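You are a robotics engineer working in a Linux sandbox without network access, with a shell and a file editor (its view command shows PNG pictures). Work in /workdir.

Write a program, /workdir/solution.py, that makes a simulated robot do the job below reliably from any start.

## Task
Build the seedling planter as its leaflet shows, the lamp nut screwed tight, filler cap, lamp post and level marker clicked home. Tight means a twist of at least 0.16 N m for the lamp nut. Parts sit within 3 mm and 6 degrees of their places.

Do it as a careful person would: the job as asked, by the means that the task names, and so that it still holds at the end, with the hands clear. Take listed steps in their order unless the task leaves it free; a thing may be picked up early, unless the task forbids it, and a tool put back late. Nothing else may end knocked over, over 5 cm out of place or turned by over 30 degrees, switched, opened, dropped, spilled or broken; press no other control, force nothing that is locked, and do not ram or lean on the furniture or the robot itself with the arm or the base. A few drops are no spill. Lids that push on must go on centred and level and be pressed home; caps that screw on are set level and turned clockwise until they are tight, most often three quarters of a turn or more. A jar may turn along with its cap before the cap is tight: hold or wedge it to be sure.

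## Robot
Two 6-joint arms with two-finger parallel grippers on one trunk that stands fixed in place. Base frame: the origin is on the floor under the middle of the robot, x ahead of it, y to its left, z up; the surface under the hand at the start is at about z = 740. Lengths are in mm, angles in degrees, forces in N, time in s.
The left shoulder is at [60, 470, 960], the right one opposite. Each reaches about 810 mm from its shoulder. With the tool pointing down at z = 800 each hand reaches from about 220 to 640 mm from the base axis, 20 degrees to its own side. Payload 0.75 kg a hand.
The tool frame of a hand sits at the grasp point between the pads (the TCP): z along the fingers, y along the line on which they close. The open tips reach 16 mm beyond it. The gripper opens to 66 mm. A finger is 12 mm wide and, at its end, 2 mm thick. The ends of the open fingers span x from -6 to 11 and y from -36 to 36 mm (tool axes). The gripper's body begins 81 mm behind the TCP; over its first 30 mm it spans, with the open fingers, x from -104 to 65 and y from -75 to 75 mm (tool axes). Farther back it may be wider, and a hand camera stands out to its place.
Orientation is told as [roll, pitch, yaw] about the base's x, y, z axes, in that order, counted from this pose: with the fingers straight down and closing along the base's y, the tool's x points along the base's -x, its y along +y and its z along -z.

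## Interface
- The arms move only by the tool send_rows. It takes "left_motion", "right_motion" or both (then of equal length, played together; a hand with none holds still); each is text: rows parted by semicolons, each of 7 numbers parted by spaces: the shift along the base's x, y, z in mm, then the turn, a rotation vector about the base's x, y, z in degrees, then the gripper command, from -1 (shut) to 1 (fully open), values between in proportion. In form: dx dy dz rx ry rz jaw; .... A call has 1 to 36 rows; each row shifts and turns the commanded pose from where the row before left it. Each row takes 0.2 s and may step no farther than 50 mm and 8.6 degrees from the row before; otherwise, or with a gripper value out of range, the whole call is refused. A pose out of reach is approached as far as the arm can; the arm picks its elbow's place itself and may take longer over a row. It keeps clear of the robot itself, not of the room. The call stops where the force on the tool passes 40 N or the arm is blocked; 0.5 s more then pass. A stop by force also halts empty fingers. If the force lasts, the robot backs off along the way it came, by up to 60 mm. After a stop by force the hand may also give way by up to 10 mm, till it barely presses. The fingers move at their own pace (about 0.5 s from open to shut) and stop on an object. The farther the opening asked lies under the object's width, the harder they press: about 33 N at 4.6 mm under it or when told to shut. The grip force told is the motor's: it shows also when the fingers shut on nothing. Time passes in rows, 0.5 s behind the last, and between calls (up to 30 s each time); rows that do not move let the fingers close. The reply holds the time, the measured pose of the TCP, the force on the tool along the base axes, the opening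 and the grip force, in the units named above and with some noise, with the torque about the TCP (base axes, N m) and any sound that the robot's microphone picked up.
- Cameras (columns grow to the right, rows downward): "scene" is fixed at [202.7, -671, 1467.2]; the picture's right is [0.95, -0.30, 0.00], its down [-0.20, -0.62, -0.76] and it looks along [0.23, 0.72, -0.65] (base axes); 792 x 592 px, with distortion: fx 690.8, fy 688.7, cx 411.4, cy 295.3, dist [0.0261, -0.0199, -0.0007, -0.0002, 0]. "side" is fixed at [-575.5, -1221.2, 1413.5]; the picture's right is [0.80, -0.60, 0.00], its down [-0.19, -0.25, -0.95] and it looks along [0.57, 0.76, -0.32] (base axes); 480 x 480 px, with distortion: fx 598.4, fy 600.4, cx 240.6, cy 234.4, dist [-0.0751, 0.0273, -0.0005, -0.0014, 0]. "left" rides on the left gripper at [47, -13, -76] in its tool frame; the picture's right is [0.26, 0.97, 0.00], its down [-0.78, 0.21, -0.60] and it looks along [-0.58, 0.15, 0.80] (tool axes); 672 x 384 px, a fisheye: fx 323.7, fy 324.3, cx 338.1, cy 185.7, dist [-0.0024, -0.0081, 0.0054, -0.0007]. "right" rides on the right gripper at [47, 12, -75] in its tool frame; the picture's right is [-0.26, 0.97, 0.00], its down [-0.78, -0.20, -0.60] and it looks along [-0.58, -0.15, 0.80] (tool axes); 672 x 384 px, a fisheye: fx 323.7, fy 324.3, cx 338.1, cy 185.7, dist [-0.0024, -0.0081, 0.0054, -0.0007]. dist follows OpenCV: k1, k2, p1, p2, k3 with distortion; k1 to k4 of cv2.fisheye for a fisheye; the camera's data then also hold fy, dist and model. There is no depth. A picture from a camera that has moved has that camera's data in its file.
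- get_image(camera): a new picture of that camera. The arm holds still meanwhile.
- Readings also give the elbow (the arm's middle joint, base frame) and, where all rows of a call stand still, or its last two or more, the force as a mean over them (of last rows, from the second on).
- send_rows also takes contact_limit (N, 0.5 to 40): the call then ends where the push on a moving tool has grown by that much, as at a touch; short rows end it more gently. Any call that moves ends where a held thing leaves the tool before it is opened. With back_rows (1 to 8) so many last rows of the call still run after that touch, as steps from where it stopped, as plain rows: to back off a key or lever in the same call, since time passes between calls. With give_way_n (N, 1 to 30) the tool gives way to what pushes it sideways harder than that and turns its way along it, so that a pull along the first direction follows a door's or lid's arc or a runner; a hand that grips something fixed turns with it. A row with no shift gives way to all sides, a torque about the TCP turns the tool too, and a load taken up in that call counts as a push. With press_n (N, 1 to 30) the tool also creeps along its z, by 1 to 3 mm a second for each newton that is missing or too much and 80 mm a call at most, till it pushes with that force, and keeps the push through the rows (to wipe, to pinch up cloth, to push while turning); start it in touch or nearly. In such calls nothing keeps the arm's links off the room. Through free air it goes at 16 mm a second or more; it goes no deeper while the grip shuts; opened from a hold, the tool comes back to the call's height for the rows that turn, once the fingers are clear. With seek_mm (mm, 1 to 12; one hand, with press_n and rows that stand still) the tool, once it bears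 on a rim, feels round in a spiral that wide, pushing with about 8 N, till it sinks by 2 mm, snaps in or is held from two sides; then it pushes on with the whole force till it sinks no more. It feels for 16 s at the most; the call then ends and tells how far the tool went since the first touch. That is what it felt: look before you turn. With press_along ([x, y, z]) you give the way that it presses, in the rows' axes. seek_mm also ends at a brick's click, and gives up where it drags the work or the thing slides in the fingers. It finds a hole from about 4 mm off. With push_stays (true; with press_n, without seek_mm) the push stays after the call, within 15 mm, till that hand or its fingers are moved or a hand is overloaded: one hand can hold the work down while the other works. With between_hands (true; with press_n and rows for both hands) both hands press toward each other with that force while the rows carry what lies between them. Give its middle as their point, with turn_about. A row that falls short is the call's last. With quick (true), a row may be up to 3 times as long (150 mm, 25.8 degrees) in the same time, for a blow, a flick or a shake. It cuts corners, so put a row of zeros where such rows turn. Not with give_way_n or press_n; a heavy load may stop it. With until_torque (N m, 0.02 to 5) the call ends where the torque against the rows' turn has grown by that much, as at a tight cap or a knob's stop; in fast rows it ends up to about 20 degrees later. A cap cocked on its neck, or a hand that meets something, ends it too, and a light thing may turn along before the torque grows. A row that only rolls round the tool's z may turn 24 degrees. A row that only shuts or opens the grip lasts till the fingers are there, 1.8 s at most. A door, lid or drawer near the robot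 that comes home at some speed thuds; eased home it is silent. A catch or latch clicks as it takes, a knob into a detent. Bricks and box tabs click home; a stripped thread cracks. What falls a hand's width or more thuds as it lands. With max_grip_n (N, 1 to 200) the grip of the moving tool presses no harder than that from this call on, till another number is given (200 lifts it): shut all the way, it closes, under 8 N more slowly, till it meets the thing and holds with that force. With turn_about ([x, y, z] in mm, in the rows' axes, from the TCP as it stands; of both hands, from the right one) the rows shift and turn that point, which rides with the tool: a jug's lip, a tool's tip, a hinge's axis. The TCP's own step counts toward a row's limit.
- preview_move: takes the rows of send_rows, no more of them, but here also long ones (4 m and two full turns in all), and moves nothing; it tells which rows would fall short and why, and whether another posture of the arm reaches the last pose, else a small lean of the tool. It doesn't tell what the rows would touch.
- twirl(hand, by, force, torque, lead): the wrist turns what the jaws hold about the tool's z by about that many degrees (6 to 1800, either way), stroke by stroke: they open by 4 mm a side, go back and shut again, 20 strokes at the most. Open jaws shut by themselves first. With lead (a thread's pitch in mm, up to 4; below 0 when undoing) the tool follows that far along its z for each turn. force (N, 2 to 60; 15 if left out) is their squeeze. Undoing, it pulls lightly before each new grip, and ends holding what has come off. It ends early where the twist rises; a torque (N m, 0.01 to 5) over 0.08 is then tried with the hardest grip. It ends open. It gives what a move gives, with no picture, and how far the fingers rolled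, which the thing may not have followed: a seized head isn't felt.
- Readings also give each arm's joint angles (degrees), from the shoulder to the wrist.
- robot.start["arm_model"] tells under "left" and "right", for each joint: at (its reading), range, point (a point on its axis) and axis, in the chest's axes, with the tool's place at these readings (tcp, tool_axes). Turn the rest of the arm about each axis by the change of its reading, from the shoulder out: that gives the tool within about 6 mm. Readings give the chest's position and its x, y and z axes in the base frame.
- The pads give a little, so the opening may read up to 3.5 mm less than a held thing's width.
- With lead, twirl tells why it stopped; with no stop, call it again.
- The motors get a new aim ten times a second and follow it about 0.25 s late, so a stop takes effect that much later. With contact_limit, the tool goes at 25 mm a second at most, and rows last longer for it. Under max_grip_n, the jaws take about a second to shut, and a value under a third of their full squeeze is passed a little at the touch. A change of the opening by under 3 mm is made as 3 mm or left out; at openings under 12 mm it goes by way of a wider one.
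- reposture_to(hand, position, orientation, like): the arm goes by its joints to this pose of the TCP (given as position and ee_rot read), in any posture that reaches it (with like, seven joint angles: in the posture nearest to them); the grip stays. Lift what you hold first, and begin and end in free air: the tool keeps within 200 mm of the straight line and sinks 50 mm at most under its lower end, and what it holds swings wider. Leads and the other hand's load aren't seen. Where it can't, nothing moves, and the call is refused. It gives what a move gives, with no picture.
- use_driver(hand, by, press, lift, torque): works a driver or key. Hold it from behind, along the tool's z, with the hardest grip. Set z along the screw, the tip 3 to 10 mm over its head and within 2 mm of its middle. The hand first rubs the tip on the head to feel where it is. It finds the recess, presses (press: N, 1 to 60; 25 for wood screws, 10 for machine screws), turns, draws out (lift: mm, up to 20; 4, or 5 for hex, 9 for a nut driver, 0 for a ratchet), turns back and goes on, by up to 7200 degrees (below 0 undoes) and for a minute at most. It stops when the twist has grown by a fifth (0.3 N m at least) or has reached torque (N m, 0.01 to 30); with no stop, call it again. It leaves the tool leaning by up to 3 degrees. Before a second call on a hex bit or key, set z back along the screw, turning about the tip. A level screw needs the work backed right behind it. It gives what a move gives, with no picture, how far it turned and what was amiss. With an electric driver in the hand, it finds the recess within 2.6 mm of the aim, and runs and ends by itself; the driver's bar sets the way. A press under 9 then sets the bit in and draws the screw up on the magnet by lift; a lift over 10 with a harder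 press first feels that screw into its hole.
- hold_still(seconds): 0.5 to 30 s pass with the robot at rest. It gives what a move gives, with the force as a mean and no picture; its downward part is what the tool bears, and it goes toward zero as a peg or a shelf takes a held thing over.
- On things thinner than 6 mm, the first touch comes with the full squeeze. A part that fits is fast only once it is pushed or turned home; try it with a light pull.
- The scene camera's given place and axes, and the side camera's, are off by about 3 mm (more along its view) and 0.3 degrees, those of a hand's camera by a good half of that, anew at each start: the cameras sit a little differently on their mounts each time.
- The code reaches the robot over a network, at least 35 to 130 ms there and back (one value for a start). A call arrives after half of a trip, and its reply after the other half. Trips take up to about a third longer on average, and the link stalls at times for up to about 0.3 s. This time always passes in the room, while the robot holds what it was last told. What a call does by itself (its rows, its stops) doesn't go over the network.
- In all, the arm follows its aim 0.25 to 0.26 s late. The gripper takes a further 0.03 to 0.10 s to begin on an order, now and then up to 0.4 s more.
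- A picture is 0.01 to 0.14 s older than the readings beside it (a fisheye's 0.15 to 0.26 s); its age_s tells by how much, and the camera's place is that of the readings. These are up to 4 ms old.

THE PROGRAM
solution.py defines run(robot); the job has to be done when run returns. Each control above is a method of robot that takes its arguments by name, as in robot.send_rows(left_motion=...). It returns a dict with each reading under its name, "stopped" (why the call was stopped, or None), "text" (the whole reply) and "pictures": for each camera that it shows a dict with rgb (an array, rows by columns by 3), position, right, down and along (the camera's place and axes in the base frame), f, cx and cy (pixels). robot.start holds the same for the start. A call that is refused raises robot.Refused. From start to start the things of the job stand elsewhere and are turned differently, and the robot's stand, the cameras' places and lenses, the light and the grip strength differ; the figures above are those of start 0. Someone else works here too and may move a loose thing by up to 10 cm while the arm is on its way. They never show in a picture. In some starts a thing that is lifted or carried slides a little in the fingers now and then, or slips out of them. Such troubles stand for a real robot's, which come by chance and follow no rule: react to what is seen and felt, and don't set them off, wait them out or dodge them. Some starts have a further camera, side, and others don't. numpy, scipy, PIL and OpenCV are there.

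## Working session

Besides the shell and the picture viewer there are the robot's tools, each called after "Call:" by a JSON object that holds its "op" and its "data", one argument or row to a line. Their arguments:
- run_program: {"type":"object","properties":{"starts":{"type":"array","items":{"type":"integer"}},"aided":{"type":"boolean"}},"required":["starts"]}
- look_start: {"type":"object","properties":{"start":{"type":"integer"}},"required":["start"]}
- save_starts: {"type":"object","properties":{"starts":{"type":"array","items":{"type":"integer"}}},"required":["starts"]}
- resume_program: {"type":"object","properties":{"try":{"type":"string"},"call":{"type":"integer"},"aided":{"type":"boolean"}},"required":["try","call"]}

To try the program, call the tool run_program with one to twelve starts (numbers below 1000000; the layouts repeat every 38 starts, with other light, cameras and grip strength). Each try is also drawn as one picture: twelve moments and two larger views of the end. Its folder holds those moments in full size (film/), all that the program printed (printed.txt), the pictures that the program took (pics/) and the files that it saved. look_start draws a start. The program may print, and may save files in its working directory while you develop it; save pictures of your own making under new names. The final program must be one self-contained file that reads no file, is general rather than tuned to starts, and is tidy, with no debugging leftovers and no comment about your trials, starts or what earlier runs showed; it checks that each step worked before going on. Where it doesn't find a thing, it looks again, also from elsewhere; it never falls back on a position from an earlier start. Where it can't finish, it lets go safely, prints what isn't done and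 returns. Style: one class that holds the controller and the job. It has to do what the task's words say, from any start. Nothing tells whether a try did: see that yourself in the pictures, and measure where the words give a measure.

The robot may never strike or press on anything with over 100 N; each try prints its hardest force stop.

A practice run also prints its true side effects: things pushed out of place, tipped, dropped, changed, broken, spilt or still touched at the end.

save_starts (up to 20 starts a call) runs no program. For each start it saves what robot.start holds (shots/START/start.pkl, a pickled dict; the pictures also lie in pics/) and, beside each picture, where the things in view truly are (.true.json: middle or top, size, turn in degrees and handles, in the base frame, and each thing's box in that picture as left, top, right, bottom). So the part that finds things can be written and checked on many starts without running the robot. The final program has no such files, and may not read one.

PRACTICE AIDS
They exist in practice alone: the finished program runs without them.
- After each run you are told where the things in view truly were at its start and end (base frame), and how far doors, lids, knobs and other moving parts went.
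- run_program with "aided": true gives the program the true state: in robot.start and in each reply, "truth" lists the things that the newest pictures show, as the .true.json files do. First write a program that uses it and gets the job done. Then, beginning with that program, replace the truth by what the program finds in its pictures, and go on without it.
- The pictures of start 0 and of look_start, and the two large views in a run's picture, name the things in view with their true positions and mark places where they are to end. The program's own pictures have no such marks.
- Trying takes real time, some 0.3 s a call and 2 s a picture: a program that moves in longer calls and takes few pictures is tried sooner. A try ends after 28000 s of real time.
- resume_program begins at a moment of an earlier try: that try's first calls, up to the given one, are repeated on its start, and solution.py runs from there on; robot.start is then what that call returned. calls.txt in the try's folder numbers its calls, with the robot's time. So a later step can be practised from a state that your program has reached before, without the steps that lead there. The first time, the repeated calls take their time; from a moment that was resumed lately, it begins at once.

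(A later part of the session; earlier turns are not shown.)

```bash
cd /workdir && cat src/4_class.py
```

```text
class Trouble(Exception):
    """A step did not work."""


class Builder:
    """The controller and the job."""

    def __init__(self, robot):
        self.robot = robot
        self.x, self.P = np.zeros(0), np.zeros((0, 0))
        self.hands = [self.new_hand(name) for name in MOUNTS]
        self.things = [self.new_thing(name, kind) for name, kind in KINDS.items() for _ in range(kind.count)]
        self.prior, self.fixtures = self.P.copy(), list(SURROUNDINGS)
        self.floor, self.snaps, self.workplace, self.jostled = 960, 0, None, False
        self.read(robot.start)
        for hand in self.hands:
            self.reckon_aim(hand)
            hand.looked = hand.q

    def new_hand(self, name):
        """An arm's state. Its errors are: joint offsets, their sag under weight, the base's shift, and a local rest."""
        start = self.robot.start
        points = np.add(start['arm_model'][name]['point'], start['chest position'])
        errors = np.r_[np.array([0.6, 0.7, 0.7, 3, 2.5, 3]) * DEGREE, np.array([0, 0.06, 0.06, 0.3, 0.3, 0]) * DEGREE,
                       7, 5, 4, LOCAL_ERROR]
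        return Bag(name=name, shoulder=np.r_[points[0, :2], points[1, 2]], slot=self.new_states(errors),
                   mount=MOUNTS[name], tables=[], opening=66.0, held=None, holds=[], out=True, stopped=None, side=np.zeros(6),
                   lag=np.r_[-300 * COMPLIANCE, FRICTION, np.zeros(13)],
                   lag_doubt=np.diag(np.r_[120 * COMPLIANCE, 0.3 * FRICTION, LOCAL_LAG, np.zeros(7)] ** 2))

    def new_thing(self, name, kind):
        """A thing's state. It is at base in its parent's frame; on the table it has no parent, and one of its rests.

        Seen is the score of its fit in the last picture, or 0, and sightings count the plain views that have borne it out.
        Hint is a place where something like it showed.
        """
        return Bag(name=name, kind=kind, model=kind.model, slot=self.new_states(np.zeros(6)), parent=None, base=None,
                   rest=STANDING, known=False, vanished=False, lost=False, seen=0, sightings=0, hint=None, done=False, number=None)

    def all(self, name):
        return [thing for thing in self.things if thing.name == name]

    def the(self, name):
        return self.all(name)[0]

    # ------------------------------------------------------------ driving

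    def read(self, reply):
        self.snaps += 'snap' in (reply.get('heard') or '')
        for hand in self.hands:
            R = Rotation.from_euler('xyz', reply[hand.name + '_ee_rot'], degrees=True).as_matrix() * [-1, 1, -1]
            hand.q = backward(hand.shoulder, frame(reply[hand.name + '_position'], R))
            hand.gap = reply[hand.name + '_finger_gap']
            hand.twist = -R[:, 2] @ reply[hand.name + '_ft_torque']

    def lag_terms(self, hand, q, side):
        """What the joints trail their aims by, term by term: the arm's weight, friction, a local rest, and the load."""
        tool, points, axes = forward(hand.shoulder, q)
        load = COMPLIANCE * torques(points, axes, tool[:3, 3], UP)
        return np.c_[np.diag(weight_on_joints(hand.shoulder, q)), np.diag(side), np.eye(6), load, np.zeros((6, 6))]

    def aim_for(self, hand, q, side):
        return q + self.lag_terms(hand, q, side) @ hand.lag

    def reckon_aim(self, hand):
        """Takes the commanded pose from the readings, as is needed whenever the robot itself has set it."""
        hand.aim = forward(hand.shoulder, self.aim_for(hand, hand.q, np.zeros(6)))[0]
        hand.lag_doubt[19:] = hand.lag_doubt[:, 19:] = 0
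        hand.lag_doubt[19:, 19:] = np.diag(np.repeat([7, 0.8 * DEGREE], 3) ** 2)

    def note_load(self, hand, weight):
        hand.lag[18] = weight
        hand.lag_doubt[18] = hand.lag_doubt[:, 18] = 0
        hand.lag_doubt[18, 18] = (weight / 2) ** 2

    def learn_lag(self, hand, moved, way):
        """Refines the lag's terms, and the commanded pose, by where the moved joints have come to rest."""
        kept = np.ones(25)
        kept[12:18] = math.exp(-way / 0.3 - 0.02)
        hand.lag *= kept
        hand.lag_doubt *= np.outer(kept, kept)
        hand.lag_doubt[6:18, 6:18] += np.diag(np.r_[0.06 * FRICTION, LOCAL_LAG] ** 2) * (1 - kept[12] ** 2)
        tool, points, axes = forward(hand.shoulder, hand.q)
        by_pose = np.linalg.inv(np.c_[np.cross(axes, tool[:3, 3] - points), axes @ tool[:3, :3]].T)[moved]
        H = np.c_[self.lag_terms(hand, hand.q, hand.side)[moved, :19], -by_pose]
        noise = by_pose @ np.diag(np.repeat([0.2, 0.15 * DEGREE], 3) ** 2) @ by_pose.T + np.eye(len(H)) * (0.02 * DEGREE) ** 2
        surprise = (backward(hand.shoulder, hand.aim) - self.aim_for(hand, hand.q, hand.side))[moved]
        spread = H @ hand.lag_doubt @ H.T + noise
        # A joint that rests far from where it should has stuck or met something, and counts for little.
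        spread += np.diag(np.maximum(surprise ** 2 - 6 * spread.diagonal(), 0))
        gain = hand.lag_doubt @ H.T @ np.linalg.inv(spread)
        hand.lag += gain @ surprise
        hand.lag_doubt -= gain @ H @ hand.lag_doubt
        hand.aim = frame(hand.lag[19:22]) @ hand.aim @ frame(R=turn(hand.lag[22:]))
        hand.lag[19:] = 0

    def send(self, hand, aims, row_turn=8.5, **options):
        """Sends the commanded pose through these joint angles. Returns whether all rows ran."""
        rows = []
        for aim in aims:
            goal = forward(hand.shoulder, aim)[0]
            step = np.r_[goal[:3, 3] - hand.aim[:3, 3], hand.aim[:3, :3] @ difference(hand.aim, goal)[3:] / DEGREE]
            n = int(max(norm(step[:3]) / 49, norm(step[3:]) / row_turn)) + 1
            rows += [' '.join('%.4f' % v for v in (*step / n, hand.opening / 33 - 1))] * n
            hand.aim = goal
        for i in range(0, len(rows), 36):
            reply = self.robot.send_rows(**{hand.name + '_motion': ';'.join(rows[i:i + 36])}, **options)
            self.read(reply)
            hand.stopped = reply['stopped']
            whole = not reply['stopped'] and 'out of reach' not in reply['text']
            if not whole:
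                self.reckon_aim(hand)
            if hand.held:
                self.check_hold(hand)
            if not whole:
                return False
        return True

    def check_hold(self, hand):
        """Notes by the fingers' gap that the held thing has slipped out, or has slid down and hangs by its thinner top."""
        thing, top = hand.held, hand.held.model.parts[-1]
        pinched = apply(inverse(thing.base @ nudge(self.x[thing.slot])), PINCH)[2]
        if hand.gap < 2:
            hand.held = None
            self.note_load(hand, 0)
            self.lose(thing)
            raise Trouble('the %s slipped out' % thing.name)
        if hand.gap < top.hi[0] - top.lo[0] and pinched < top.lo[2]:
            slide = frame((pinched - (top.lo[2] + top.hi[2]) / 2) * UP)
            self.put(thing, hand, thing.base @ nudge(self.x[thing.slot]) @ slide, [3, 0.3, 3, 0.5, 1.5, 0.5])
            hand.holds = []

    def drive(self, hand, path, free=True):
        """Moves along a path of joint angles, a row each, with each joint's aim ahead of it by its lag."""
        start, at, aims = hand.q, hand.q, []
        for q in path:
            moves = abs(q - at) > 0.025 * DEGREE
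            side = np.where(moves, np.sign(q - at), hand.side)
            if not aims and (side != hand.side).any():
                aims.append(self.aim_for(hand, at, side))
            hand.side, at = side, np.where(moves, q, at)
            aims.append(self.aim_for(hand, at, side))
        whole = self.send(hand, aims + aims[-1:])
        if free and (hand.stopped or norm(difference(*(forward(hand.shoulder, q)[0] for q in (hand.q, at)))[:3]) > 35):
            raise Trouble('the %s hand was held up' % hand.name)
        if whole and free and (at != start).any():
            self.learn_lag(hand, at != start, norm(at - start))
        return whole

    def glide(self, hand, goal, step=12.0, free=True):
        """Moves the tool straight to a true pose, step mm a row, and slower at the end."""
        start = self.pose(hand)
        way = difference(start, goal)
        n = int(max(norm(way[:3]), 150 * norm(way[3:])) / step) + 1
        shares = np.r_[np.arange(1, n) / n, 1 - 0.3 / n, 1] if n > 1 else [1]
        return self.drive(hand, [self.joints(hand, start @ nudge(way * share)) for share in shares], free)

    def settle(self, hand, goal, point, tolerance):
        """Brings the tool to a true pose until its point is within tolerance, sideways, of where it should be."""
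        for _ in range(4):
            here = self.pose(hand)
            miss = apply(goal, point) - apply(here, point)
            if norm(miss * [1, 1, 0.3]) < tolerance and norm(difference(here, goal)[3:]) < (0.3 + tolerance) * DEGREE:
                break
            self.glide(hand, goal)

    def roll(self, hand, angle, **options):
        """Rolls the tool to that angle of its last joint; the other joints are aimed at the middle of their friction."""
        if hand.side[:5].any():
            hand.side = np.zeros(6)
            self.send(hand, [self.aim_for(hand, hand.q, hand.side)])
        aim = backward(hand.shoulder, hand.aim)
        aims = np.linspace(aim, np.r_[aim[:5], angle], int(abs(angle - aim[5]) / (20 * DEGREE)) + 2)
        self.send(hand, [*aims[1:], aims[-1]], 24, **options)

    def grip(self, hand, opening, squeeze=200):
        hand.opening = opening
        self.send(hand, [backward(hand.shoulder, hand.aim)] * 3, max_grip_n=squeeze)

    # ------------------------------------------------------------ where things are

    def new_states(self, spreads):
        n = len(self.x)
        self.x, self.P = np.r_[self.x, 0 * spreads], block_diag(self.P, np.diag(spreads ** 2))
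        return slice(n, len(self.x))

    def locate(self, node):
        """The true pose of a hand or thing, and how the filter's states nudge it in the base frame."""
        if node is None:
            return np.eye(4), np.zeros((6, len(self.x)))
        x = self.x[node.slot]
        if hasattr(node, 'shoulder'):
            sag = weight_on_joints(node.shoulder, node.q)
            T, points, axes = forward(self.shoulder(node), node.q + x[:6] + sag * x[6:12])
            T, twists = T @ nudge(x[15:]), np.c_[np.cross(points, axes), axes].T
            J = np.zeros((6, len(self.x)))
            J[:, node.slot] = np.c_[twists, twists * sag, np.eye(6, 3), adjoint(T)]
        else:
            T, J = self.locate(node.parent)
            T = T @ node.base @ nudge(x)
            J[:, node.slot] += adjoint(T)
        return T, J

    def pose(self, node):
        return self.locate(node)[0]

    def shoulder(self, hand):
        """Where an arm's shoulder truly is."""
        return hand.shoulder + self.x[hand.slot][12:15]

    def joints(self, hand, tool):
        """The readings at which the tool truly has this pose."""
        x = self.x[hand.slot]
        q = backward(self.shoulder(hand), tool @ inverse(nudge(x[15:]))) - x[:6]
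        return q - weight_on_joints(hand.shoulder, q) * x[6:12]

    def put(self, thing, parent, base, spreads, rest=STANDING):
        """Notes that a thing is at base in its parent's frame, to within spreads (mm, degrees)."""
        thing.parent, thing.base, thing.rest, thing.known = parent, base, rest, True
        thing.model = thing.kind.standing if parent is None and rest is STANDING else thing.kind.model
        self.x[thing.slot] = self.P[thing.slot] = self.P[:, thing.slot] = 0
        self.loosen(thing, spreads)

    def ground(self, thing, pose):
        """How high above the table a lost thing would rest at a place: there it may be in the trough or on the deck."""
        trough, deck = self.the('trough'), self.the('deck')
        if not thing.lost or thing.model.size > 100 or (abs(difference(self.pose(trough), pose)[:2]) > (145, 60)).any():
            return 0
        return 66.5 if deck.done else 6

    def put_on_table(self, thing, pose, rest, shift, yaw, leaning=False):
        """Notes that a thing rests below pose, to within a shift and a yaw. Above the table it may always be leaning."""
        place = pose @ inverse(rest)
        level, turns = self.ground(thing, place), thing.kind.fold < 24 or lean_of(rest) > 1
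        self.put(thing, None, upright(*place[:2, 3], TABLE + level, yaw_of(place)) @ rest,
                 [shift, shift, *((4, 8, 8) if level or leaning else (0.3, 0.1, 0.1)), yaw * turns], rest)

    def lose(self, thing):
        """Notes that a thing has gone from where it was put, and may have fallen over."""
        thing.lost = True
        self.put_on_table(thing, self.pose(thing), thing.kind.parked, 20, 0)
        thing.known = False

    def loosen(self, thing, spreads):
        """Adds doubt to a thing's pose: in its upright axes, but for a held thing in the tool's, about the pinch."""
        about = inverse(thing.base) @ frame(PINCH) if hasattr(thing.parent, 'shoulder') else inverse(thing.rest)
        A = adjoint(about) * np.array(spreads) * [1, 1, 1, DEGREE, DEGREE, DEGREE]
        self.P[thing.slot, thing.slot] += A @ A.T

    def relative(self, hand, thing):
        """A thing's pose in a hand camera's frame, and how the filter's states nudge it."""
        (tool, by_hand), (T, by_thing) = self.locate(hand), self.locate(thing)
        return inverse(tool @ hand.mount) @ T, adjoint(inverse(T)) @ (by_thing - by_hand)

    def absorb(self, hand, thing, found):
        """Updates the filter with a fit."""
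        centred = adjoint(frame(thing.model.middle))
        floor = centred @ np.diag(FIT_ERROR ** 2) @ centred.T
        prior = self.x
        for _ in range(3):
            pose, J = self.relative(hand, thing)
            gain = self.P @ J.T @ np.linalg.inv(np.eye(6) + found.weights @ (J @ self.P @ J.T + floor))
            self.x = prior + gain @ (found.pull + found.weights @ (difference(pose, found.pose) + J @ (self.x - prior)))
        self.P = self.P - gain @ found.weights @ J @ self.P
        self.P = (self.P + self.P.T) / 2
        thing.seen = found.score

    # ------------------------------------------------------------ looking

    def photograph(self, hand):
        data = self.robot.get_image(camera=hand.name)['pictures'][hand.name]
        pic = picture(data, hand.mount, hand.gap)
        usual = np.median(hand.tables, 0) if hand.tables else np.array([4.8, -0.27, 0.03])
        table = table_colour(pic, usual, (0.05, 0.06) if hand.tables else (0.5, 0.1))
        if table is not None:
            hand.tables.append(table)
            usual = np.r_[table[0], np.median(hand.tables, 0)[1:]]
        develop(pic, usual)
        return pic

    def match(self, pic, hand, thing):
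        """Fits a thing's model to a picture, from where the filter expects it."""
        pose, J = self.relative(hand, thing)
        middle = apply(pose, thing.model.middle)
        if norm(middle) > 520 + thing.model.size or middle[2] < -thing.model.size:
            return None
        others = []
        for other in self.things:
            if other.known and other is not thing:
                place = self.relative(hand, other)[0]
                there = apply(place, other.model.middle)
                if norm(unit(there) - unit(middle)) < other.model.size / norm(there) + thing.model.size / norm(middle):
                    others.append((other.model, place))
        return fit(pic, thing.model, pose, J @ self.P @ J.T, others)

    def refit(self, pic, hand, thing, spreads, swings=(0,)):
        """Fits a thing where it should be, or else wherever within spreads it is plainly seen to have slid or swung to."""
        base, best = thing.base, (self.match(pic, hand, thing), thing.base, self.P.copy())
        score, hits = (best[0].score, best[0].support * best[0].count) if best[0] else (0, 0)
        self.loosen(thing, spreads)
        for swing in swings:
            if score > thing.kind.sure + (-0.1 if swing else 0.15):
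                break
            thing.base = swung(base, swing)
            found = self.match(pic, hand, thing)
            if found:
                if (found.score > max(0.9 * thing.kind.sure, score + 0.15) and found.contrast > 0.3 * thing.kind.sure
                        and found.support * found.count > max(15, 1.15 * hits)):
                    best = found, thing.base, self.P
                score, hits = max(score, found.score), max(hits, found.support * found.count)
        found, thing.base, self.P = best
        if found and found.score > 0.15 + 0.3 * thing.kind.sure:
            self.absorb(hand, thing, found)

    def follow_held(self, pic, hand, thing):
        """A held thing is where it was in an earlier picture that shows it at the same pixels; else it is fitted anew."""
        now = grain(pic)
        for before, base in hand.holds:
            if unmoved(before, now):
                self.put(thing, hand, base, [0.3, 0.2, 0.4, 0.3, 0.5, 0.3])
                thing.seen = 1
                return
        self.loosen(thing, [1, 0.2, 1.5, 0.4, 1.5, 0.4])
        if thing.name == 'post':
            self.follow_swing(pic, hand, thing)
        self.refit(pic, hand, thing, [4, 0.5, 5, 1, 8, 1], (0, 20, -20, 40, -40))
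        if thing.seen and thing.name != 'post':
            shown = silhouette(pic, thing.model, self.relative(hand, thing)[0]) & pic.free
            hand.holds.append((now * shown[..., None], thing.base @ nudge(self.x[thing.slot])))

    def follow_swing(self, pic, hand, thing):
        """A degree counts at a long thing's foot, so of many small swings the one is taken that fits most of its edges."""
        base, hits = thing.base, {}
        for swing in np.arange(-9, 9.1, 1.5):
            thing.base = swung(base, swing)
            found = self.match(pic, hand, thing)
            hits[swing] = (found.hits if found and found.hits > 0.45 * len(found.edges.P) else 0) - abs(swing)
        thing.base = swung(base, max(hits, key=hits.get))

    def follow_lying(self, pic, hand, thing, wanted):
        """Fits a thing on the table; one that ought to show well and doesn't is no longer known.

        A weak or partial fit may lie in a wrong place, so it counts only where the thing is closely known already.
        """
        self.loosen(thing, [0.3, 0.3, 0.02, 0.01, 0.01, 0.1])
        found, sure = self.match(pic, hand, thing), thing.kind.sure
        if found is None:
            return
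        plain_view = found.share > 0.8 and not wanted
        if found.score > (sure - 0.15 if plain_view else 0.25 + 0.35 * sure):
            if wanted or found.doubt < 20 or found.share > 0.6 and found.score > sure + 0.1:
                self.absorb(hand, thing, found)
                thing.sightings += plain_view and found.score > sure
        elif found.score < 0.5 * sure and found.share > 0.5 or plain_view and not thing.sightings:
            if norm(found.pose[:3, 3]) < 380:
                thing.known, thing.vanished = False, True

    def look(self, hand, *wanted):
        """Takes a picture, follows the wanted things and those on the table, and seeks the missing ones.

        Returns whether all wanted things were seen.
        """
        pic = self.photograph(hand)
        local = slice(hand.slot.stop - 6, hand.slot.stop)
        kept = math.exp(-norm(hand.q - hand.looked) / 0.5 - 0.02)
        hand.looked = hand.q
        self.x[local] *= kept
        self.P[local] *= kept
        self.P[:, local] *= kept
        self.P[local, local] += np.diag(LOCAL_ERROR ** 2) * (1 - kept ** 2)
        for thing in self.things:
            thing.seen = 0
        for thing in wanted:
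            if thing is hand.held:
                self.follow_held(pic, hand, thing)
            elif thing.parent:
                self.refit(pic, hand, thing, [3, 3, 5, 6, 6, 3 * (thing.kind.fold < 24)])
            elif thing.known:
                self.follow_lying(pic, hand, thing, True)
        for thing in sorted(self.things, key=lambda thing: thing.kind.count):
            if thing.known and not thing.parent and all(thing is not other for other in wanted):
                self.follow_lying(pic, hand, thing, False)
        # The best fits are taken first: they set the arm's errors right, and explain what others might be mistaken for.
        for margin in (0.25, 0):
            for thing in self.things:
                if not thing.known and (margin or thing.hint is not None):
                    self.discover(pic, hand, thing, thing.kind.sure + margin)
        return all(thing.seen for thing in wanted)

    def discover(self, pic, hand, thing, least):
        """Seeks a thing where it last was, and among the pixels that no known thing explains; if lost, on the trough too."""
        places = [] if thing.base is None else [(self.pose(thing), thing.rest)]
        for level in {0, self.ground(thing, self.pose(self.the('trough'))) if thing.lost else 0}:
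            unknown = pic.free.copy()
            for other in self.things:
                if other.known and not (level and other.name in ('trough', 'deck')):
                    unknown &= ~silhouette(pic, other.model, self.relative(hand, other)[0])
            for rest in [STANDING, *thing.kind.rests * thing.lost]:
                fold = 1 if lean_of(rest) > 1 else thing.kind.fold
                model = thing.kind.standing if rest is STANDING else thing.kind.model
                yaws = [0] if fold == 24 else np.arange(0, 360 / fold, 22.5 if model.size < 60 else 6 if thing.lost else 12)
                rests = [upright(0, 0, TABLE + level, yaw) @ rest for yaw in yaws]
                places += [(guess, rest) for guess in guesses(pic, self.pose(hand) @ hand.mount, model, rests, unknown)
                           if self.ground(thing, guess @ inverse(rest)) == level]
        self.try_places(pic, hand, thing, places, least)

    def try_places(self, pic, hand, thing, places, least, share=0.6):
        """Fits a thing from each of these (pose, rest) on the table; takes the best with at least that score and share seen.

        An outline may fit in several ways, such as end for end; a way that meets far more edges rules out the others.
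        """
        last, fits = (None if thing.base is None else self.pose(thing), thing.rest, thing.model), []
        for (pose, rest), leaning in itertools.product(places, range(1 + thing.lost)):
            self.put_on_table(thing, pose, rest, 8, 8, leaning)
            found = self.match(pic, hand, thing)
            if found and found.score > 0.7 * thing.kind.sure:
                found.score -= 0.1 * leaning
                found.middle, found.start = apply(found.pose, thing.model.middle), (pose, rest, 20, 15, leaning)
                fits.append(found)
        fits.sort(key=lambda found: 0.15 * (lean_of(found.start[1]) > 1) - found.score)
        thing.known, self.x[thing.slot], (thing.base, thing.rest, thing.model) = False, 0, last
        thing.hint = apply(self.pose(hand) @ hand.mount, fits[0].middle) if fits else None
        for found in fits:
            rival = max(other.hits for other in fits if norm(other.middle - found.middle) < thing.model.size / 2)
            if found.score > least and found.share > share and found.count > 20 and found.hits > 0.75 * rival:
                self.put_on_table(thing, *found.start)
                thing.sightings = 0
                return self.absorb(hand, thing, found)
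```

```bash
cd /workdir && cat src/5_plan.py
```

```text
    # ------------------------------------------------------------ planning

    def obstacles(self, *but):
        """All that stands about, but for these things."""
        return self.fixtures + [obstacle(t.model, self.pose(t)) for t in self.things
                                if t.base is not None and all(t is not b for b in but)]

    def clearance(self, balls, obstacles):
        """The least distance from these balls (base frame) to the obstacles, up to 30 mm."""
        P, radius, least = balls[:, :3], balls[:, 3], 30.0
        for model, to_model, middle in obstacles:
            near = norm(P - middle) - radius < model.size + least
            if near.any():
                least = min(least, (distance(model.solids, apply(to_model, P[near])) - radius[near]).min())
        return least

    def room(self, hand, tool, balls, obstacles):
        """How clear of the table and the obstacles the forearm and these balls (tool's frame) are."""
        points = forward(hand.shoulder, backward(hand.shoulder, tool))[1]
        balls = np.vstack([np.c_[apply(tool, balls[:, :3]), balls[:, 3]],
                           np.c_[np.linspace(points[2], points[3], 7), np.full(7, 45)]])
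        return min(self.clearance(balls, obstacles), (balls[:, 2] - balls[:, 3]).min() - TABLE)

    def strain(self, hand, *tools):
        """A cost for how near to its limits the arm is at these poses of the tool."""
        worst = 0
        for tool in tools:
            q = backward(self.shoulder(hand), tool) - self.x[hand.slot][:6]
            if (q < LIMITS[0]).any() or (q > LIMITS[1]).any():
                return np.inf
            q = q / DEGREE
            excess = np.array([(q[1] - 58) / 10, (-42 - q[2]) / 18, abs(q[3]) / 70, (32 - q[4]) / 15, (q[4] - 102) / 5,
                               (abs(q[5]) - 150) / 20]).clip(0)
            worst = max(worst, excess @ excess)
        return worst

    def grip_room(self, hand, tool, width, picking, obstacles):
        """How clear the hand is where it picks up or lets go a thing of that width, and on its way from there."""
        opening = min(width + (PICK_SPARE if picking else PLACE_SPARE), 66)
        balls = hand_balls(opening)
        balls[:, 3] -= 6 * (balls[:, 2] > 0)
        least = self.room(hand, tool, balls, obstacles)
        if least >= 1:
            wide = hand_balls(66 if picking else opening)
            least = min(least, self.room(hand, backed(tool, HOVER / 2), balls, obstacles),
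                        *(self.room(hand, lifted(backed(tool, HOVER), rise), wide, obstacles) for rise in (0, 45, 90)))
        return least

    def plan(self, thing, start, goal, how, ignored=None):
        """The best way to carry a thing from start to goal: its cost, the hand, the grasp and the thing's spin at the goal."""
        obstacles, turns, options = self.obstacles(thing, ignored), np.arange(0, 360, 360 // thing.kind.fold), []
        lifts = lifting(thing, start)
        for hand, (rank, (point, yaws, width)), tilt in itertools.product(self.hands, enumerate(thing.kind.grips), how.tilts):
            picks, places = {}, {}
            for yaw in yaws:
                tool, *later = (pose @ grasp(point, yaw, tilt, how.pinch) for pose in [start] + lifts)
                picks[yaw] = self.strain(hand, tool, backed(tool, HOVER), *later) + awkwardness(tool) / 3
            for yaw in np.unique(np.add.outer(yaws, turns) % 360):
                tool = goal @ grasp(point, yaw, tilt, how.pinch)
                places[yaw] = self.strain(hand, tool, lifted(tool, how.entry + STAGE)) + awkwardness(tool)
            for yaw, spin in itertools.product(yaws, turns):
                cost = picks[yaw] + places[(yaw + spin) % 360] + rank
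                if cost < np.inf:
                    options.append((cost + abs(wrap(yaw_of(goal) + spin - yaw_of(start))) / 600,
                                    hand, point, width, tilt, yaw, spin))
        best, rooms = Bag(cost=np.inf), {}
        for cost, hand, point, width, tilt, yaw, spin in sorted(options, key=lambda option: option[0]):
            if cost > best.cost:
                break
            for picking, pose, angle in ((True, start, yaw), (False, lifted(goal, thing.kind.drop), (yaw + spin) % 360)):
                key = picking, hand.name, point, width, tilt, angle
                if key not in rooms:
                    rooms[key] = self.grip_room(hand, pose @ grasp(point, angle, tilt, how.pinch), width, picking, obstacles)
                cost += np.inf if rooms[key] < 1 else (max(8 - rooms[key], 0) / 4) ** 2
            if cost < best.cost:
                best = Bag(cost=cost, hand=hand, grasp=grasp(point, yaw, tilt, how.pinch), spin=upright(0, 0, 0, spin),
                           width=width)
        return best

    def easiest_shift(self, thing, ignored=None):
        """The least that it costs to lift a thing and set it down again, and by which of the shifts."""
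        for how in SHIFTS:
            cost = self.plan(thing, self.pose(thing), self.pose(thing), how, ignored).cost
            if cost < np.inf:
                break
        return cost, how

    def free_seats(self, thing, rest, yaws, kept_clear=()):
        """Poses on the table, well apart from each other and from all else, for a thing to be set down at; the near first."""
        start, obstacles, given = self.pose(thing), self.obstacles(thing) + list(kept_clear), []
        for spot in sorted(PARKING_SPOTS, key=lambda spot: norm(spot - start[:2, 3]) + spot[0]):
            if all(norm(spot - other) > 45 for other in given):
                for seat in (upright(*spot, yaw=yaw) @ rest for yaw in yaws):
                    if self.clearance(points_of(thing.model, seat, 10), obstacles) >= 30:
                        given.append(spot)
                        yield seat

    def raised(self, hand, tool, height):
        """The tool's pose lifted to at least that height, and drawn in as far as the arm's reach asks."""
        tool = lifted(tool, max(height - tool[2, 3], 0))
        inward = unit((hand.shoulder - tool[:3, 3]) * [1, 1, 0])
        for _ in range(40 * (height > 0)):
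            q = backward(self.shoulder(hand), tool) / DEGREE
            if q[2] > -58 and q[4] < 118:
                break
            tool = frame(6 * inward) @ tool
        return tool

    def travel(self, hand, goal):
        """Takes the tool to a true pose, no higher than is needed to pass over what stands between."""
        for other in self.hands:
            if other is not hand and other.out:
                self.rest(other)
        hand.out = True
        start, obstacles, shoulder = self.pose(hand), self.obstacles(hand.held), self.shoulder(hand)
        balls = hand_balls(max(hand.opening, hand.gap))
        if hand.held:
            balls = np.vstack([balls, points_of(hand.held.model, inverse(start) @ self.pose(hand.held))])
        ends = [(tool[:3, 3], self.room(hand, tool, balls, obstacles)) for tool in (start, goal)]

        def lack(q):
            """By how much the hand has too little room; right above the ends it needs hardly more than it has there."""
            tool = forward(shoulder, q)[0]
            need = min(22, *(room - 1 + norm((tool[:3, 3] - end) * [0.5, 0.5, 0.1]) for end, room in ends))
            return max(need - self.room(hand, tool, balls, obstacles), 0)

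        best, heights = Bag(cost=np.inf, lack=np.inf), [0, *np.arange(min(start[2, 3], goal[2, 3]) + 25, 1130, 25)]
        for pair in [*zip(heights, heights), *itertools.permutations(heights[::2], 2)]:
            over = [self.raised(hand, tool, height) for tool, height in zip((start, goal), pair)]
            cost = (over[0][2, 3] + over[1][2, 3]) / 100
            if cost > best.cost or pair[0] != pair[1] and best.lack < 6:
                continue
            up, down = ([backward(shoulder, tool) for tool in straight(*leg)] for leg in ((start, over[0]), (over[1], goal)))
            across = np.linspace(up[-1], down[0], int(abs(down[0] - up[-1]) @ [35, 35, 25, 10, 12, 8]) + 2)
            path = np.vstack([up, across, down])
            beyond = abs(path - path.clip(*LIMITS))
            if (beyond < beyond[[0, -1]].max(0) + OVERRUN).all():
                lacks = [max(map(lack, leg)) for leg in (up, across, down)]
                if cost + sum(lacks) < best.cost:
                    best = Bag(cost=cost + sum(lacks), lack=max(lacks), path=path)
        if best.lack > 15:
            raise Trouble('no free way for the %s hand' % hand.name)
        errors = np.linspace(hand.q - best.path[0], self.joints(hand, goal) - best.path[-1], len(best.path))
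        self.drive(hand, paced(hand.shoulder, best.path + errors))

    def rest(self, hand):
        """Takes a hand out of the other's way."""
        others_out = [other.out for other in self.hands]
        for other in self.hands:
            other.out = False
        self.travel(hand, frame(hand.shoulder * [1, 0.9, 0] + [230, 0, 990]) @ pointing(0, 0))
        for other, out in zip(self.hands, others_out):
            other.out = out and other is not hand

    def view(self, hand, point, distance=300, avoid=()):
        """Takes a hand to where its camera sees a point well, from another side than the directions in avoid."""
        obstacles, balls, here, options = self.obstacles(hand.held), hand_balls(66), hand.q, []
        for yaw, tilt, far in itertools.product(range(-180, 180, 20), (-15, 0, 15, 30), (1, 1.2, 1.45)):
            tool = pointing(yaw, tilt)
            sight = tool[:3, :3] @ unit(np.array([-0.42 if hand.held is None else -0.25, 0, 1]))
            tool[:3, 3] = point - far * distance * sight - tool[:3, :3] @ hand.mount[:3, 3]
            cost = self.strain(hand, tool)
            if cost < np.inf:
                cost += 4 * (far - 1) + norm(backward(hand.shoulder, tool) - here) / 2 + (tilt / 40) ** 2
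                options.append((cost + sum(4 * math.exp(-(norm(sight - s) / 0.35) ** 2) for s in avoid), tool, sight))
        for _, tool, sight in sorted(options, key=lambda option: option[0]):
            if self.room(hand, tool, balls, obstacles) > 25 + 40 * bool(hand.held) and tool[2, 3] > self.floor:
                self.travel(hand, tool)
                return sight
        return None
```

```bash
cd /workdir && sed -n 1,250p src/6_job.py
```

```text
    # ------------------------------------------------------------ handling

    def find(self, thing, first=None):
        """Looks for a thing where it last was, then all over the table, and closely wherever something like it shows.

        Once work has begun it may have been knocked over.
        """
        views = [] if thing.base is None else [(self.pose(thing)[:2, 3], far) for far in (250, 300, 330)]
        kin = [self.pose(t)[:2, 3] for t in self.all(thing.name) if t.base is not None] or [WORKPLACES[0][:2, 3]]
        views += [(spot, 280) for spot in SEARCH_SPOTS[norm(SEARCH_SPOTS - np.mean(kin, 0)).argsort()]]
        sights, hints = [], []
        while views:
            spot, far = views.pop(0)
            hand = min(self.hands, key=lambda h: norm(h.shoulder[:2] - spot) - 80 * h.out)
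            hand, first = first or hand, None
            hand.opening = 66
            sights.append(self.view(hand, np.r_[spot, TABLE + 20], far, [s for s in sights[-2:] if s is not None]))
            if sights[-1] is not None and self.look(hand, thing):
                return
            thing.lost = self.workplace is not None
            if thing.hint is not None and len(hints) < 5 and all(norm(thing.hint - hint) > 30 for hint in hints):
                hints.append(thing.hint)
                views[:0] = [(thing.hint[:2], far + thing.model.size) for far in (170, 200)]
        raise Trouble('the %s is not to be found' % thing.name)

    def find_missing(self, *things):
        for thing in things:
            if not thing.known:
                self.find(thing)

    def pick(self, thing, way):
        """Grips a thing by a planned way, aiming anew from just above it."""
        hand, planned, rest = way.hand, self.pose(thing), thing.rest
        hand.opening = 66
        self.travel(hand, backed(planned @ way.grasp, HOVER))
        for _ in range(3):
            if not self.look(hand, thing):
                self.lose(thing)
                raise Trouble('the %s is not where it was' % thing.name)
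            shift = difference(planned, self.pose(thing))
            if norm(shift[:3]) > 20 or norm(shift[3:]) > 15 * DEGREE or thing.rest is not rest:
                raise Trouble('the %s has been moved' % thing.name)
            above = backed(self.pose(thing) @ way.grasp, HOVER)
            if norm(difference(self.pose(hand), above)[:2]) < 6:
                break
            self.glide(hand, above)
        tool = self.pose(thing) @ way.grasp
        hand.opening = min(way.width + PICK_SPARE, 66)
        self.glide(hand, backed(tool, 22))
        self.glide(hand, backed(tool, 3), 8)
        self.settle(hand, tool, PINCH, 0.9)
        base = inverse(self.pose(hand)) @ self.pose(thing)
        self.grip(hand, 0, thing.kind.squeeze)
        if abs(hand.gap - way.width + 1.5) > 4:
            self.let_go(hand, way.width + PICK_SPARE)
            self.lose(thing)
            raise Trouble('the %s was missed' % thing.name)
        base[1, 3] -= apply(base @ way.grasp, PINCH)[1]
        self.put(thing, hand, base, [1, 0.5, 1, 0.8, 1, 1.2])
        hand.held, hand.holds = thing, []

    def take(self, thing, way):
        """Grips a thing, lifts it clear, and sees how it sits in the fingers."""
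        hand = way.hand
        self.pick(thing, way)
        self.note_load(hand, thing.model.size / 200)
        for tool in [pose @ inverse(thing.base) for pose in lifting(thing, self.pose(thing))]:
            self.glide(hand, tool, free=False)
        self.look(hand, thing)

    def let_go(self, hand, opening):
        """Opens the fingers and draws them back."""
        hand.held = None
        self.note_load(hand, 0)
        self.grip(hand, min(opening, 66))
        self.glide(hand, backed(self.pose(hand), 45), 14, free=False)

    def tool_for(self, hand, parent, seat, rise):
        """The tool's pose that holds its thing at a seat in the parent's frame, but higher by rise."""
        held = hand.held
        return self.pose(parent) @ lifted(seat, rise) @ inverse(held.base @ nudge(self.x[held.slot]))

    def miss(self, thing, parent, seat):
        """Where a thing is from its seat."""
        return difference(self.pose(parent) @ seat, self.pose(thing))

    def set_down(self, hand, seat):
        """Sets the held thing down at a free seat on the table."""
        thing = hand.held
        self.travel(hand, self.tool_for(hand, None, seat, 20))
        self.look(hand, thing)
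        self.glide(hand, self.tool_for(hand, None, seat, -1.5), 7, free=False)
        self.put_on_table(thing, self.pose(thing), thing.kind.parked, 2, 3)
        self.let_go(hand, hand.gap + PICK_SPARE)

    def park(self, thing, kept_clear, onward=None):
        """Moves a thing to a free seat, if need be one from which it is easily taken to its onward fitting."""
        start = self.pose(thing)
        least, how = self.easiest_shift(thing)
        yaws = yaw_of(start) + np.arange(0, 360 // thing.kind.fold, 45 if thing.model.size > 60 else 360)
        for seat in itertools.islice(self.free_seats(thing, thing.kind.parked, yaws, kept_clear), 60 * (least < np.inf)):
            if onward is None or self.plan(thing, seat, self.goal(onward), onward).cost < EASY:
                way = self.plan(thing, start, seat, how)
                if way.cost < least + 3:
                    self.take(thing, way)
                    self.set_down(way.hand, seat @ way.spin)
                    return True
        return False

    def free_hand(self, hand):
        """Sets down what a hand holds."""
        thing = hand.held
        if thing.name == 'trough':
            self.put_on_table(thing, self.pose(thing), STANDING, 8, 5)
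            return self.let_go(hand, 30)
        obstacles, as_held = self.obstacles(thing), frame(R=self.pose(thing)[:3, :3])
        for rest in (thing.kind.parked, lifted(as_held, -apply(as_held, thing.model.P)[:, 2].min())):
            options = []
            for seat in itertools.islice(self.free_seats(thing, rest, range(0, 360, 30)), 300):
                tool = self.tool_for(hand, None, seat, 0)
                options.append((self.strain(hand, tool, lifted(tool, 40)) + awkwardness(tool) + len(options) / 200, tool, seat))
            for cost, tool, seat in sorted(options, key=lambda option: option[0]):
                if cost < np.inf and self.grip_room(hand, tool, hand.gap, True, obstacles) > 2:
                    return self.set_down(hand, seat)
        raise Trouble('no place to set the %s down' % thing.name)

    # ------------------------------------------------------------ the trough

    def survey(self):
        """Finds the cameras' mounts and the parts, from scratch."""
        self.x, self.P = 0 * self.x, self.prior.copy()
        for thing in self.things:
            thing.known, thing.vanished, thing.base = False, False, None
        for hand in self.hands:
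            hand.mount = fit_mount(self.photograph(hand), hand.mount, hand.gap)
            self.look(hand)
        for hand, spots in zip(self.hands[::-1], SURVEY[::-1]):
            for spot in spots:
                if self.view(hand, np.r_[spot, TABLE + 20]) is not None:
                    self.look(hand)
        if self.the('trough').vanished:
            raise Trouble('the pictures do not agree on where the trough is')

    def find_all(self):
        """Seeks the parts not yet seen, and the leaflet, which stands behind the trough and is to be kept clear of."""
        self.find_missing(*self.things)
        leaflet, behind = self.new_thing('leaflet', LEAFLET), self.pose(self.the('trough'))[:3, 3] + [160, 0, 0]
        hand, sights = self.hands[0], []
        while len(sights) < 3 and not leaflet.known:
            sights.append(self.view(hand, behind - [130, 0, 0], 300, [s for s in sights if s is not None]))
            self.try_places(self.photograph(hand), hand, leaflet,
                            [(frame(behind + [x, y, 0]) @ LEAFLET_SLOPE, LEAFLET_SLOPE)
                             for x in (-15, 15) for y in range(-90, 91, 30)], LEAFLET.sure, 0.4)
        self.fixtures.append(obstacle(leaflet.model, self.pose(leaflet) if leaflet.known else frame(behind) @ LEAFLET_SLOPE))
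        self.fixtures.append(obstacle(shape(HOLDER), self.pose(self.the('post'))))
        self.floor, self.workplace = 0, max(WORKPLACES, key=lambda pose: min(self.trough_room(pose), 20))

    def trough_room(self, pose):
        """How clear of the large parts the trough would be at a pose."""
        P = self.the('trough').model.P
        P = apply(pose, P[P[:, 2] > 55][::3] * [1, 1, 0.2])
        return self.clearance(np.c_[P, 0 * P[:, 0]], self.obstacles(*[t for t in self.things if t.name not in ('deck', 'head')]))

    def trough_route(self, start, point, target):
        """The roomiest way to tow a point of the trough to a target."""
        first, last = apply(start, point)[:2], target[:2]
        share, routes = np.linspace(0, 1, int(norm(last - first) / 12) + 3)[1:, None], []
        for bow in (0, -0.06, 0.06, -0.12, 0.12, -0.18, 0.18):
            aside = 4 * bow * share * (1 - share) * (last - first)[::-1] * [-1, 1]
            route = towed(start, point, first + share * (last - first) + aside)
            routes.append((sum(min(self.trough_room(T) - 14, 0) for T in route) - abs(bow), route))
        return max(routes, key=lambda entry: entry[0])[1]

    def clear_way(self, route):
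        """Sets aside the small parts that the trough would meet on a route, and the nut if the post would stand by it."""
        for thing in self.things:
            corridor = [obstacle(self.the('trough').model, T) for T in route]
            if thing.name == 'nut':
                corridor.append(obstacle(ELBOW_ROOM, route[-1] @ upright(*SOCKET, 0)))
            foot = np.r_[self.pose(thing)[:2, 3], TABLE + 3, thing.model.hi[0]]
            if thing.model.size < 60 and not thing.parent and self.clearance(foot[None], corridor) < 18:
                if not thing.known:
                    self.find(thing)
                    raise Trouble('the %s has been moved' % thing.name)
                self.park(thing, corridor)

    def tow(self, grip, route):
        """Pinches the trough's wall and draws it along a route; the wrist follows its swing. Returns whether a hand could."""
        trough, best, (point, yaws, width) = self.the('trough'), Bag(cost=np.inf), grip
        if norm(difference(route[0], self.pose(trough))[:3]) > 10:
            raise Trouble('the trough has been moved')
        obstacles = self.obstacles(trough)
        for hand, yaw, tilt in itertools.product(self.hands, yaws, TILTS[:7]):
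            held = grasp(point, yaw, tilt)
            tools = [backed(route[0] @ held, HOVER)] + [T @ held for T in route[::4] + route[-1:]]
            cost = self.strain(hand, *tools) + (tilt / 25) ** 2
            if cost < best.cost and min(self.room(hand, tool, hand_balls(25), obstacles) for tool in tools) > 8:
                best = Bag(cost=cost, hand=hand, grasp=held, width=width)
        if best.cost == np.inf:
            return False
        hand = best.hand
        self.pick(trough, best)
        tools = [self.tool_for(hand, None, T, 0) for T in route]
        self.drive(hand, paced(hand.shoulder, np.array([self.joints(hand, tool) for tool in tools]), 25), free=False)
        blocked = hand.stopped
        if not blocked:
            self.drive(hand, [2 * self.joints(hand, tools[-1]) - hand.q], free=False)
        self.put_on_table(trough, self.pose(trough), STANDING, 8, 5)
        self.let_go(hand, 30)
        self.find(trough, hand)
        if blocked:
            raise Trouble('the trough is held up')
        return True

    def fetch_trough(self, tolerance=12):
        """Tows the trough, end by end, to where both arms reach all of it; from too far off, by its side at first."""
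        trough = self.the('trough')
        *ends, side = trough.kind.grips
        for _ in range(7):
            self.find_missing(trough)
            start = self.pose(trough)
            tows = []
            for grip in ends:
                here, target = tows[-1][1][-1] if tows else start, apply(self.workplace, grip[0])
                if norm(apply(here, grip[0]) - target) > tolerance:
                    tows.append((grip, self.trough_route(here, grip[0], target)))
            if not tows:
                return
            self.clear_way([start] + [T for _, route in tows for T in route])
            if not self.tow(*tows[0]):
                nearer = apply(start, side[0]) + 80 * unit(self.workplace[:3, 3] - start[:3, 3])
                route = self.trough_route(start, side[0], nearer)
                self.clear_way(route)
                if not self.tow(side, route):
                    raise Trouble('no way to tow the trough')

    # ------------------------------------------------------------ fitting parts

    def goal(self, how):
        return self.pose(self.the(how.parent)) @ how.seat

    def guides(self, parent):
        """A parent, and the large parts that are fitted to it and so show where it is."""
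        return [parent] + [t for t in self.things if t.parent is parent and t.done and t.model.size > 100]

    def aim_held(self, hand, parent):
        """Looks at the held thing, which may have slid in the fingers, and at what it is to go into."""
        self.look(hand, hand.held, *self.guides(parent))
        if not any(guide.seen for guide in self.guides(parent)):
            raise Trouble('the %s is not seen' % parent.name)
```

```bash
cd /workdir && sed -n 250,500p src/6_job.py; (OMP_NUM_THREADS=1 python v/resurvey.py runs/03[5-7]* > v/resurvey.txt 2>&1 &)
```

```text
            raise Trouble('the %s is not seen' % parent.name)

    def bear(self, hand, stages):
        """Moves the held thing through stages of (true pose, force at its foot, rows); the joints' give makes the force."""
        held, path, q = hand.held, [], hand.q
        in_tool = held.base @ nudge(self.x[held.slot])
        for pose, force, rows in stages:
            goal = self.joints(hand, pose @ inverse(in_tool))
            tool, points, axes = forward(hand.shoulder, goal)
            goal = goal + COMPLIANCE * torques(points, axes, (tool @ in_tool)[:3, 3], force)
            path += list(np.linspace(q, goal, rows + 1)[1:])
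            q = goal
        return self.drive(hand, path, free=False)

    def lead_in(self, hand, parent, seat, how, attempt):
        """Starts the held thing in its seat. If it is to lean, one side dips in first and feels its way to the wall.

        Each attempt takes another side; a thing that goes in level is then aimed a little toward that side.
        """
        thing, foot = hand.held, hand.held.model.lo[2] * UP
        balls, obstacles = hand_balls(hand.gap), self.obstacles(thing)
        slack = -np.sign(how.reach) * how.slack if how.lean else 1.3 * (attempt > 0)

        def leaning(side, shift, rise, share=1.0):
            tipped = frame(shift * side + rise * UP + foot, turn(share * how.lean * np.cross(UP, side))) @ frame(-foot)
            return seat @ frame(how.entry * UP) @ tipped

        def cost(side):
            tool = self.tool_for(hand, parent, leaning(side, slack, 0), 0)
            return self.strain(hand, tool) + max(6 - self.room(hand, tool, balls, obstacles), 0)

        sides = sorted(((cost(side), side) for side in np.c_[unit(QUADRANTS), np.zeros(4)]), key=lambda entry: entry[0])
        if sides[0][0] > 14:
            raise Trouble('the %s sits badly in the fingers' % thing.name)
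        sides = [side for rating, side in sides if rating < sides[0][0] + 4]
        side = sides[attempt % len(sides)]
        above = self.tool_for(hand, parent, leaning(side, slack, abs(how.reach) * how.lean + 4), 0)
        self.glide(hand, above, 8)
        self.settle(hand, above, apply(inverse(self.pose(hand)) @ self.pose(thing), foot), 0.9)
        place = self.pose(parent)
        toward = np.sign(how.reach) * (place @ seat)[:3, :3] @ side
        stages = [(leaning(side, slack, 0), -2 * UP, 3), (leaning(side, 0, 0), 3 * toward - 2 * UP, 4),
                  (leaning(side, 0, -2, 0.6), 2 * toward - 2 * UP, 2), (leaning(side, 0, -4, 0), -2 * UP, 3)]
        if not how.lean:
            stages = [(leaning(side, slack, -5), -1.5 * UP, 4)]
        self.bear(hand, [(place @ pose, force, rows) for pose, force, rows in stages])

    def push(self, hand, force):
        """Presses the held thing straight down, harder and harder up to about that force, until it snaps in."""
        pose = self.pose(hand.held)
        for share in np.linspace(0.2, 1, 6):
            if self.snaps or not self.bear(hand, [(pose, -share * force * UP, 1)]):
                break
        self.bear(hand, [(self.pose(hand.held), 0 * UP, 1)])

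    def insert(self, hand, parent, seat, how):
        """Lowers the held thing into its seat and clicks it home; where it lands on the rim, it is lifted and aimed anew."""
        thing = hand.held
        self.snaps = 0
        for attempt in range(5):
            self.travel(hand, self.tool_for(hand, parent, seat, how.entry + STAGE))
            self.aim_held(hand, parent)
            self.lead_in(hand, parent, seat, how, attempt)
            self.look(hand, thing, *self.guides(parent))
            miss = self.miss(thing, parent, seat)
            if not self.snaps and (miss[2] > how.entry - 2 or norm(miss[3:5]) > 6 * DEGREE):
                continue
            if not self.snaps:
                goal, down = self.pose(parent) @ lifted(seat, thing.kind.drop), -1.5 * UP * (not thing.kind.drop)
                shakes = [*np.c_[QUADRANTS[[0, 1, 3, 2]], -np.ones(4)] * how.shake, 0] if how.shake else []
                self.bear(hand, [(goal, down, 4)] + [(goal, down + shake, 2) for shake in shakes])
            if how.force:
                self.push(hand, how.force)
            if self.snaps if how.force else self.miss(thing, parent, seat)[2] < thing.kind.drop + max(how.entry / 2.5, 7):
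                return
        raise Trouble('the %s does not go in' % thing.name)

    def put_in_seat(self, thing, how):
        self.put(thing, self.the(how.parent), how.seat, [0.8, 0.8, 0.8, 1.2, 1.2, 1.2 * (thing.kind.fold < 24)])

    def check_seat(self, hand, thing, how):
        """Sees that a thing sits in its seat; if in doubt, from another side too."""
        parent, sights = thing.parent, [self.pose(hand)[:3, 2]]
        for again, least in ((True, 0.62), (False, 0.56)):
            self.look(hand, thing, *self.guides(parent))
            miss = self.miss(thing, parent, how.seat)
            if self.snaps if how.force else thing.seen > least and ((norm(miss[:3]), norm(miss[3:5])) < how.play).all():
                return
            if again:
                hand.opening = 66
                self.view(hand, apply(self.pose(thing), thing.model.middle), 170, sights)
                self.put_in_seat(thing, how)
        if not thing.seen:
            self.lose(thing)
        raise Trouble('the %s does not sit in its place' % thing.name)

    def make_handy(self, thing, how):
        """Brings a thing nearer, or else sets aside the neighbour that keeps the hand from it. Returns whether either went."""
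        if self.park(thing, [], how):
            return True
        start = self.pose(thing)
        around = [obstacle(ELBOW_ROOM, upright(*start[:2, 3]))]
        loose = [t for t in self.things if t is not thing and not t.parent and t.name != 'trough']
        for other in sorted(loose, key=lambda t: norm(self.pose(t)[:3, 3] - start[:3, 3]))[:3]:
            if self.easiest_shift(thing, other)[0] < np.inf:
                if not other.known:
                    self.find(other)
                    return True
                if self.park(other, around, FITTINGS['post'][0] if other.name == 'post' else None):
                    return True
        return False

    def choose(self, name, how):
        """The loose part of that name that is best taken to its seat next, and the way to do it."""
        for moves in range(4):
            loose, options = [t for t in self.all(name) if not t.done], []
            self.find_missing(self.the('trough'), *loose)
            loose.sort(key=lambda t: min(norm(h.shoulder - self.pose(t)[:3, 3]) for h in self.hands))
            for thing in [t for t in loose if t.parent] or loose:
                options.append((thing, self.plan(thing, self.pose(thing), self.goal(how), how)))
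                if options[-1][1].cost < EASY:
                    return options[-1]
            thing, way = min(options, key=lambda option: option[1].cost)
            if moves == 3 or way.cost < EASY + 3 * moves or not self.make_handy(thing, how):
                break
        if way.cost == np.inf:
            raise Trouble('no way to carry the %s' % name)
        return thing, way

    def confirm(self, name, number):
        """Sees that a part which may have been jostled is still in its seat; an empty seat is filled anew."""
        thing = next((t for t in self.all(name) if t.done and t.number == number), None)
        if thing is None:
            self.fit_in(name, number)
        elif self.jostled:
            hand, thing.done = max(self.hands, key=lambda hand: hand.out), False
            hand.opening = 66
            self.view(hand, apply(self.pose(thing), thing.model.middle), 190)
            self.check_seat(hand, thing, FITTINGS[name][number])
            thing.done, self.jostled = True, False

    def fit_in(self, name, number):
        """Takes a part from where it is to the seat of that number."""
        how = FITTINGS[name][number]
        loose = [t for t in self.all(name) if not t.done]
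        self.find_missing(*loose)
        if name in BENEATH and all(norm(difference(self.goal(how), self.pose(t))[:2]) > 35 for t in loose):
            self.confirm(BENEATH[name], number)
        if not self.the('deck').parent:
            self.fetch_trough(35)
        thing, way = self.choose(name, how)
        hand, parent = way.hand, self.the(how.parent)
        self.take(thing, way)
        self.jostled = True
        try:
            self.insert(hand, parent, how.seat @ way.spin, how)
        except Trouble:
            # A part that slips out right above its seat may well have dropped into it.
            if hand.held or norm(self.miss(thing, parent, how.seat)[:2]) > 12:
                raise
        self.put_in_seat(thing, how)
        self.let_go(hand, way.width + PLACE_SPARE)
        self.check_seat(hand, thing, how)
        thing.done, thing.number, self.jostled = True, number, False

    def wind(self, hand):
        """Turns the gripped nut clockwise through one stroke, and in small steps once it resists. Returns whether it is tight."""
        twists = [0, 0]
        while hand.q[5] < STROKE - 12 * DEGREE and len(twists) < 40:
            if max(twists[-2:]) < 0.12:
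                self.roll(hand, STROKE - 8 * DEGREE, until_torque=0.08)
            self.roll(hand, hand.q[5] + 8 * DEGREE)
            twists.append(hand.twist)
            if np.mean(twists[-2:]) > TIGHT:
                return True
        return False

    def tighten(self):
        """Screws the lamp nut down, stroke by stroke, until it is tight on the lamp head."""
        nut, head = self.the('nut'), self.the('head')

        def centred(hand):
            tool = frame(apply(self.pose(nut), 20.5 * UP), self.pose(nut.parent)[:3, :3]) @ pointing(0, 0)
            return tool @ frame(R=turn((0, 0, hand.q[5] - self.joints(hand, tool)[5])))

        hand = min(self.hands, key=lambda hand: self.strain(hand, centred(hand)))
        hand.opening = 46
        self.travel(hand, backed(centred(hand), 25))
        for _ in range(14):
            self.roll(hand, -STROKE)
            self.put(nut, nut.parent, frame(self.miss(nut, nut.parent, STANDING)[2] * UP), [0.4, 0.4, 1.5, 0.5, 0.5, 0])
            if not self.look(hand, nut, head) and not nut.seen:
                raise Trouble('the nut is not seen on the post')
            self.settle(hand, centred(hand), PINCH, 0.8)
            self.grip(hand, 0)
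            tight = hand.gap > 24 and self.wind(hand) and hand.gap > 24
            self.grip(hand, 46)
            if tight:
                self.let_go(hand, 46)
                self.loosen(head, [0.3, 0.3, 0.3, 2, 2, 2])
                self.loosen(nut, [0, 0, 1.5, 0, 0, 0])
                self.look(hand, nut, head)
                if self.miss(nut, head, frame(head.model.hi[2] * UP))[2] > 3:
                    raise Trouble('the nut binds above the lamp head')
                return
        raise Trouble('the nut does not get tight')

    # ------------------------------------------------------------ the job

    def insist(self, step, *arguments):
        """Does a step; after a trouble the hands are freed, and it is tried again."""
        for tries_left in range(5, -1, -1):
            try:
                for hand in self.hands:
                    if hand.held:
                        self.free_hand(hand)
                return step(*arguments)
            except Trouble as trouble:
                print('Trouble: %s.' % trouble)
                if not tries_left:
                    raise

    def withdraw(self):
        """Lets go of all, and takes the hands clear."""
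        for hand in sorted(self.hands, key=lambda hand: not hand.out):
            try:
                self.insist(self.rest, hand)
            except Trouble:
                print('The %s hand could not be taken clear.' % hand.name)

    def build(self):
        steps = [('look over the table', self.survey), ('find the parts', self.find_all), ('fetch the trough', self.fetch_trough),
                 *[('fit the ' + name, self.fit_in, name, number) for name in FITTINGS for number in range(KINDS[name].count)],
                 ('tighten the nut', self.tighten)]
        try:
            while steps:
                self.insist(*steps[0][1:])
                del steps[0]
            print('The planter is built.')
        except Trouble:
            print('Not done: %s.' % ', '.join(step[0] for step in steps))
        self.withdraw()


def run(robot):
    Builder(robot).build()
```

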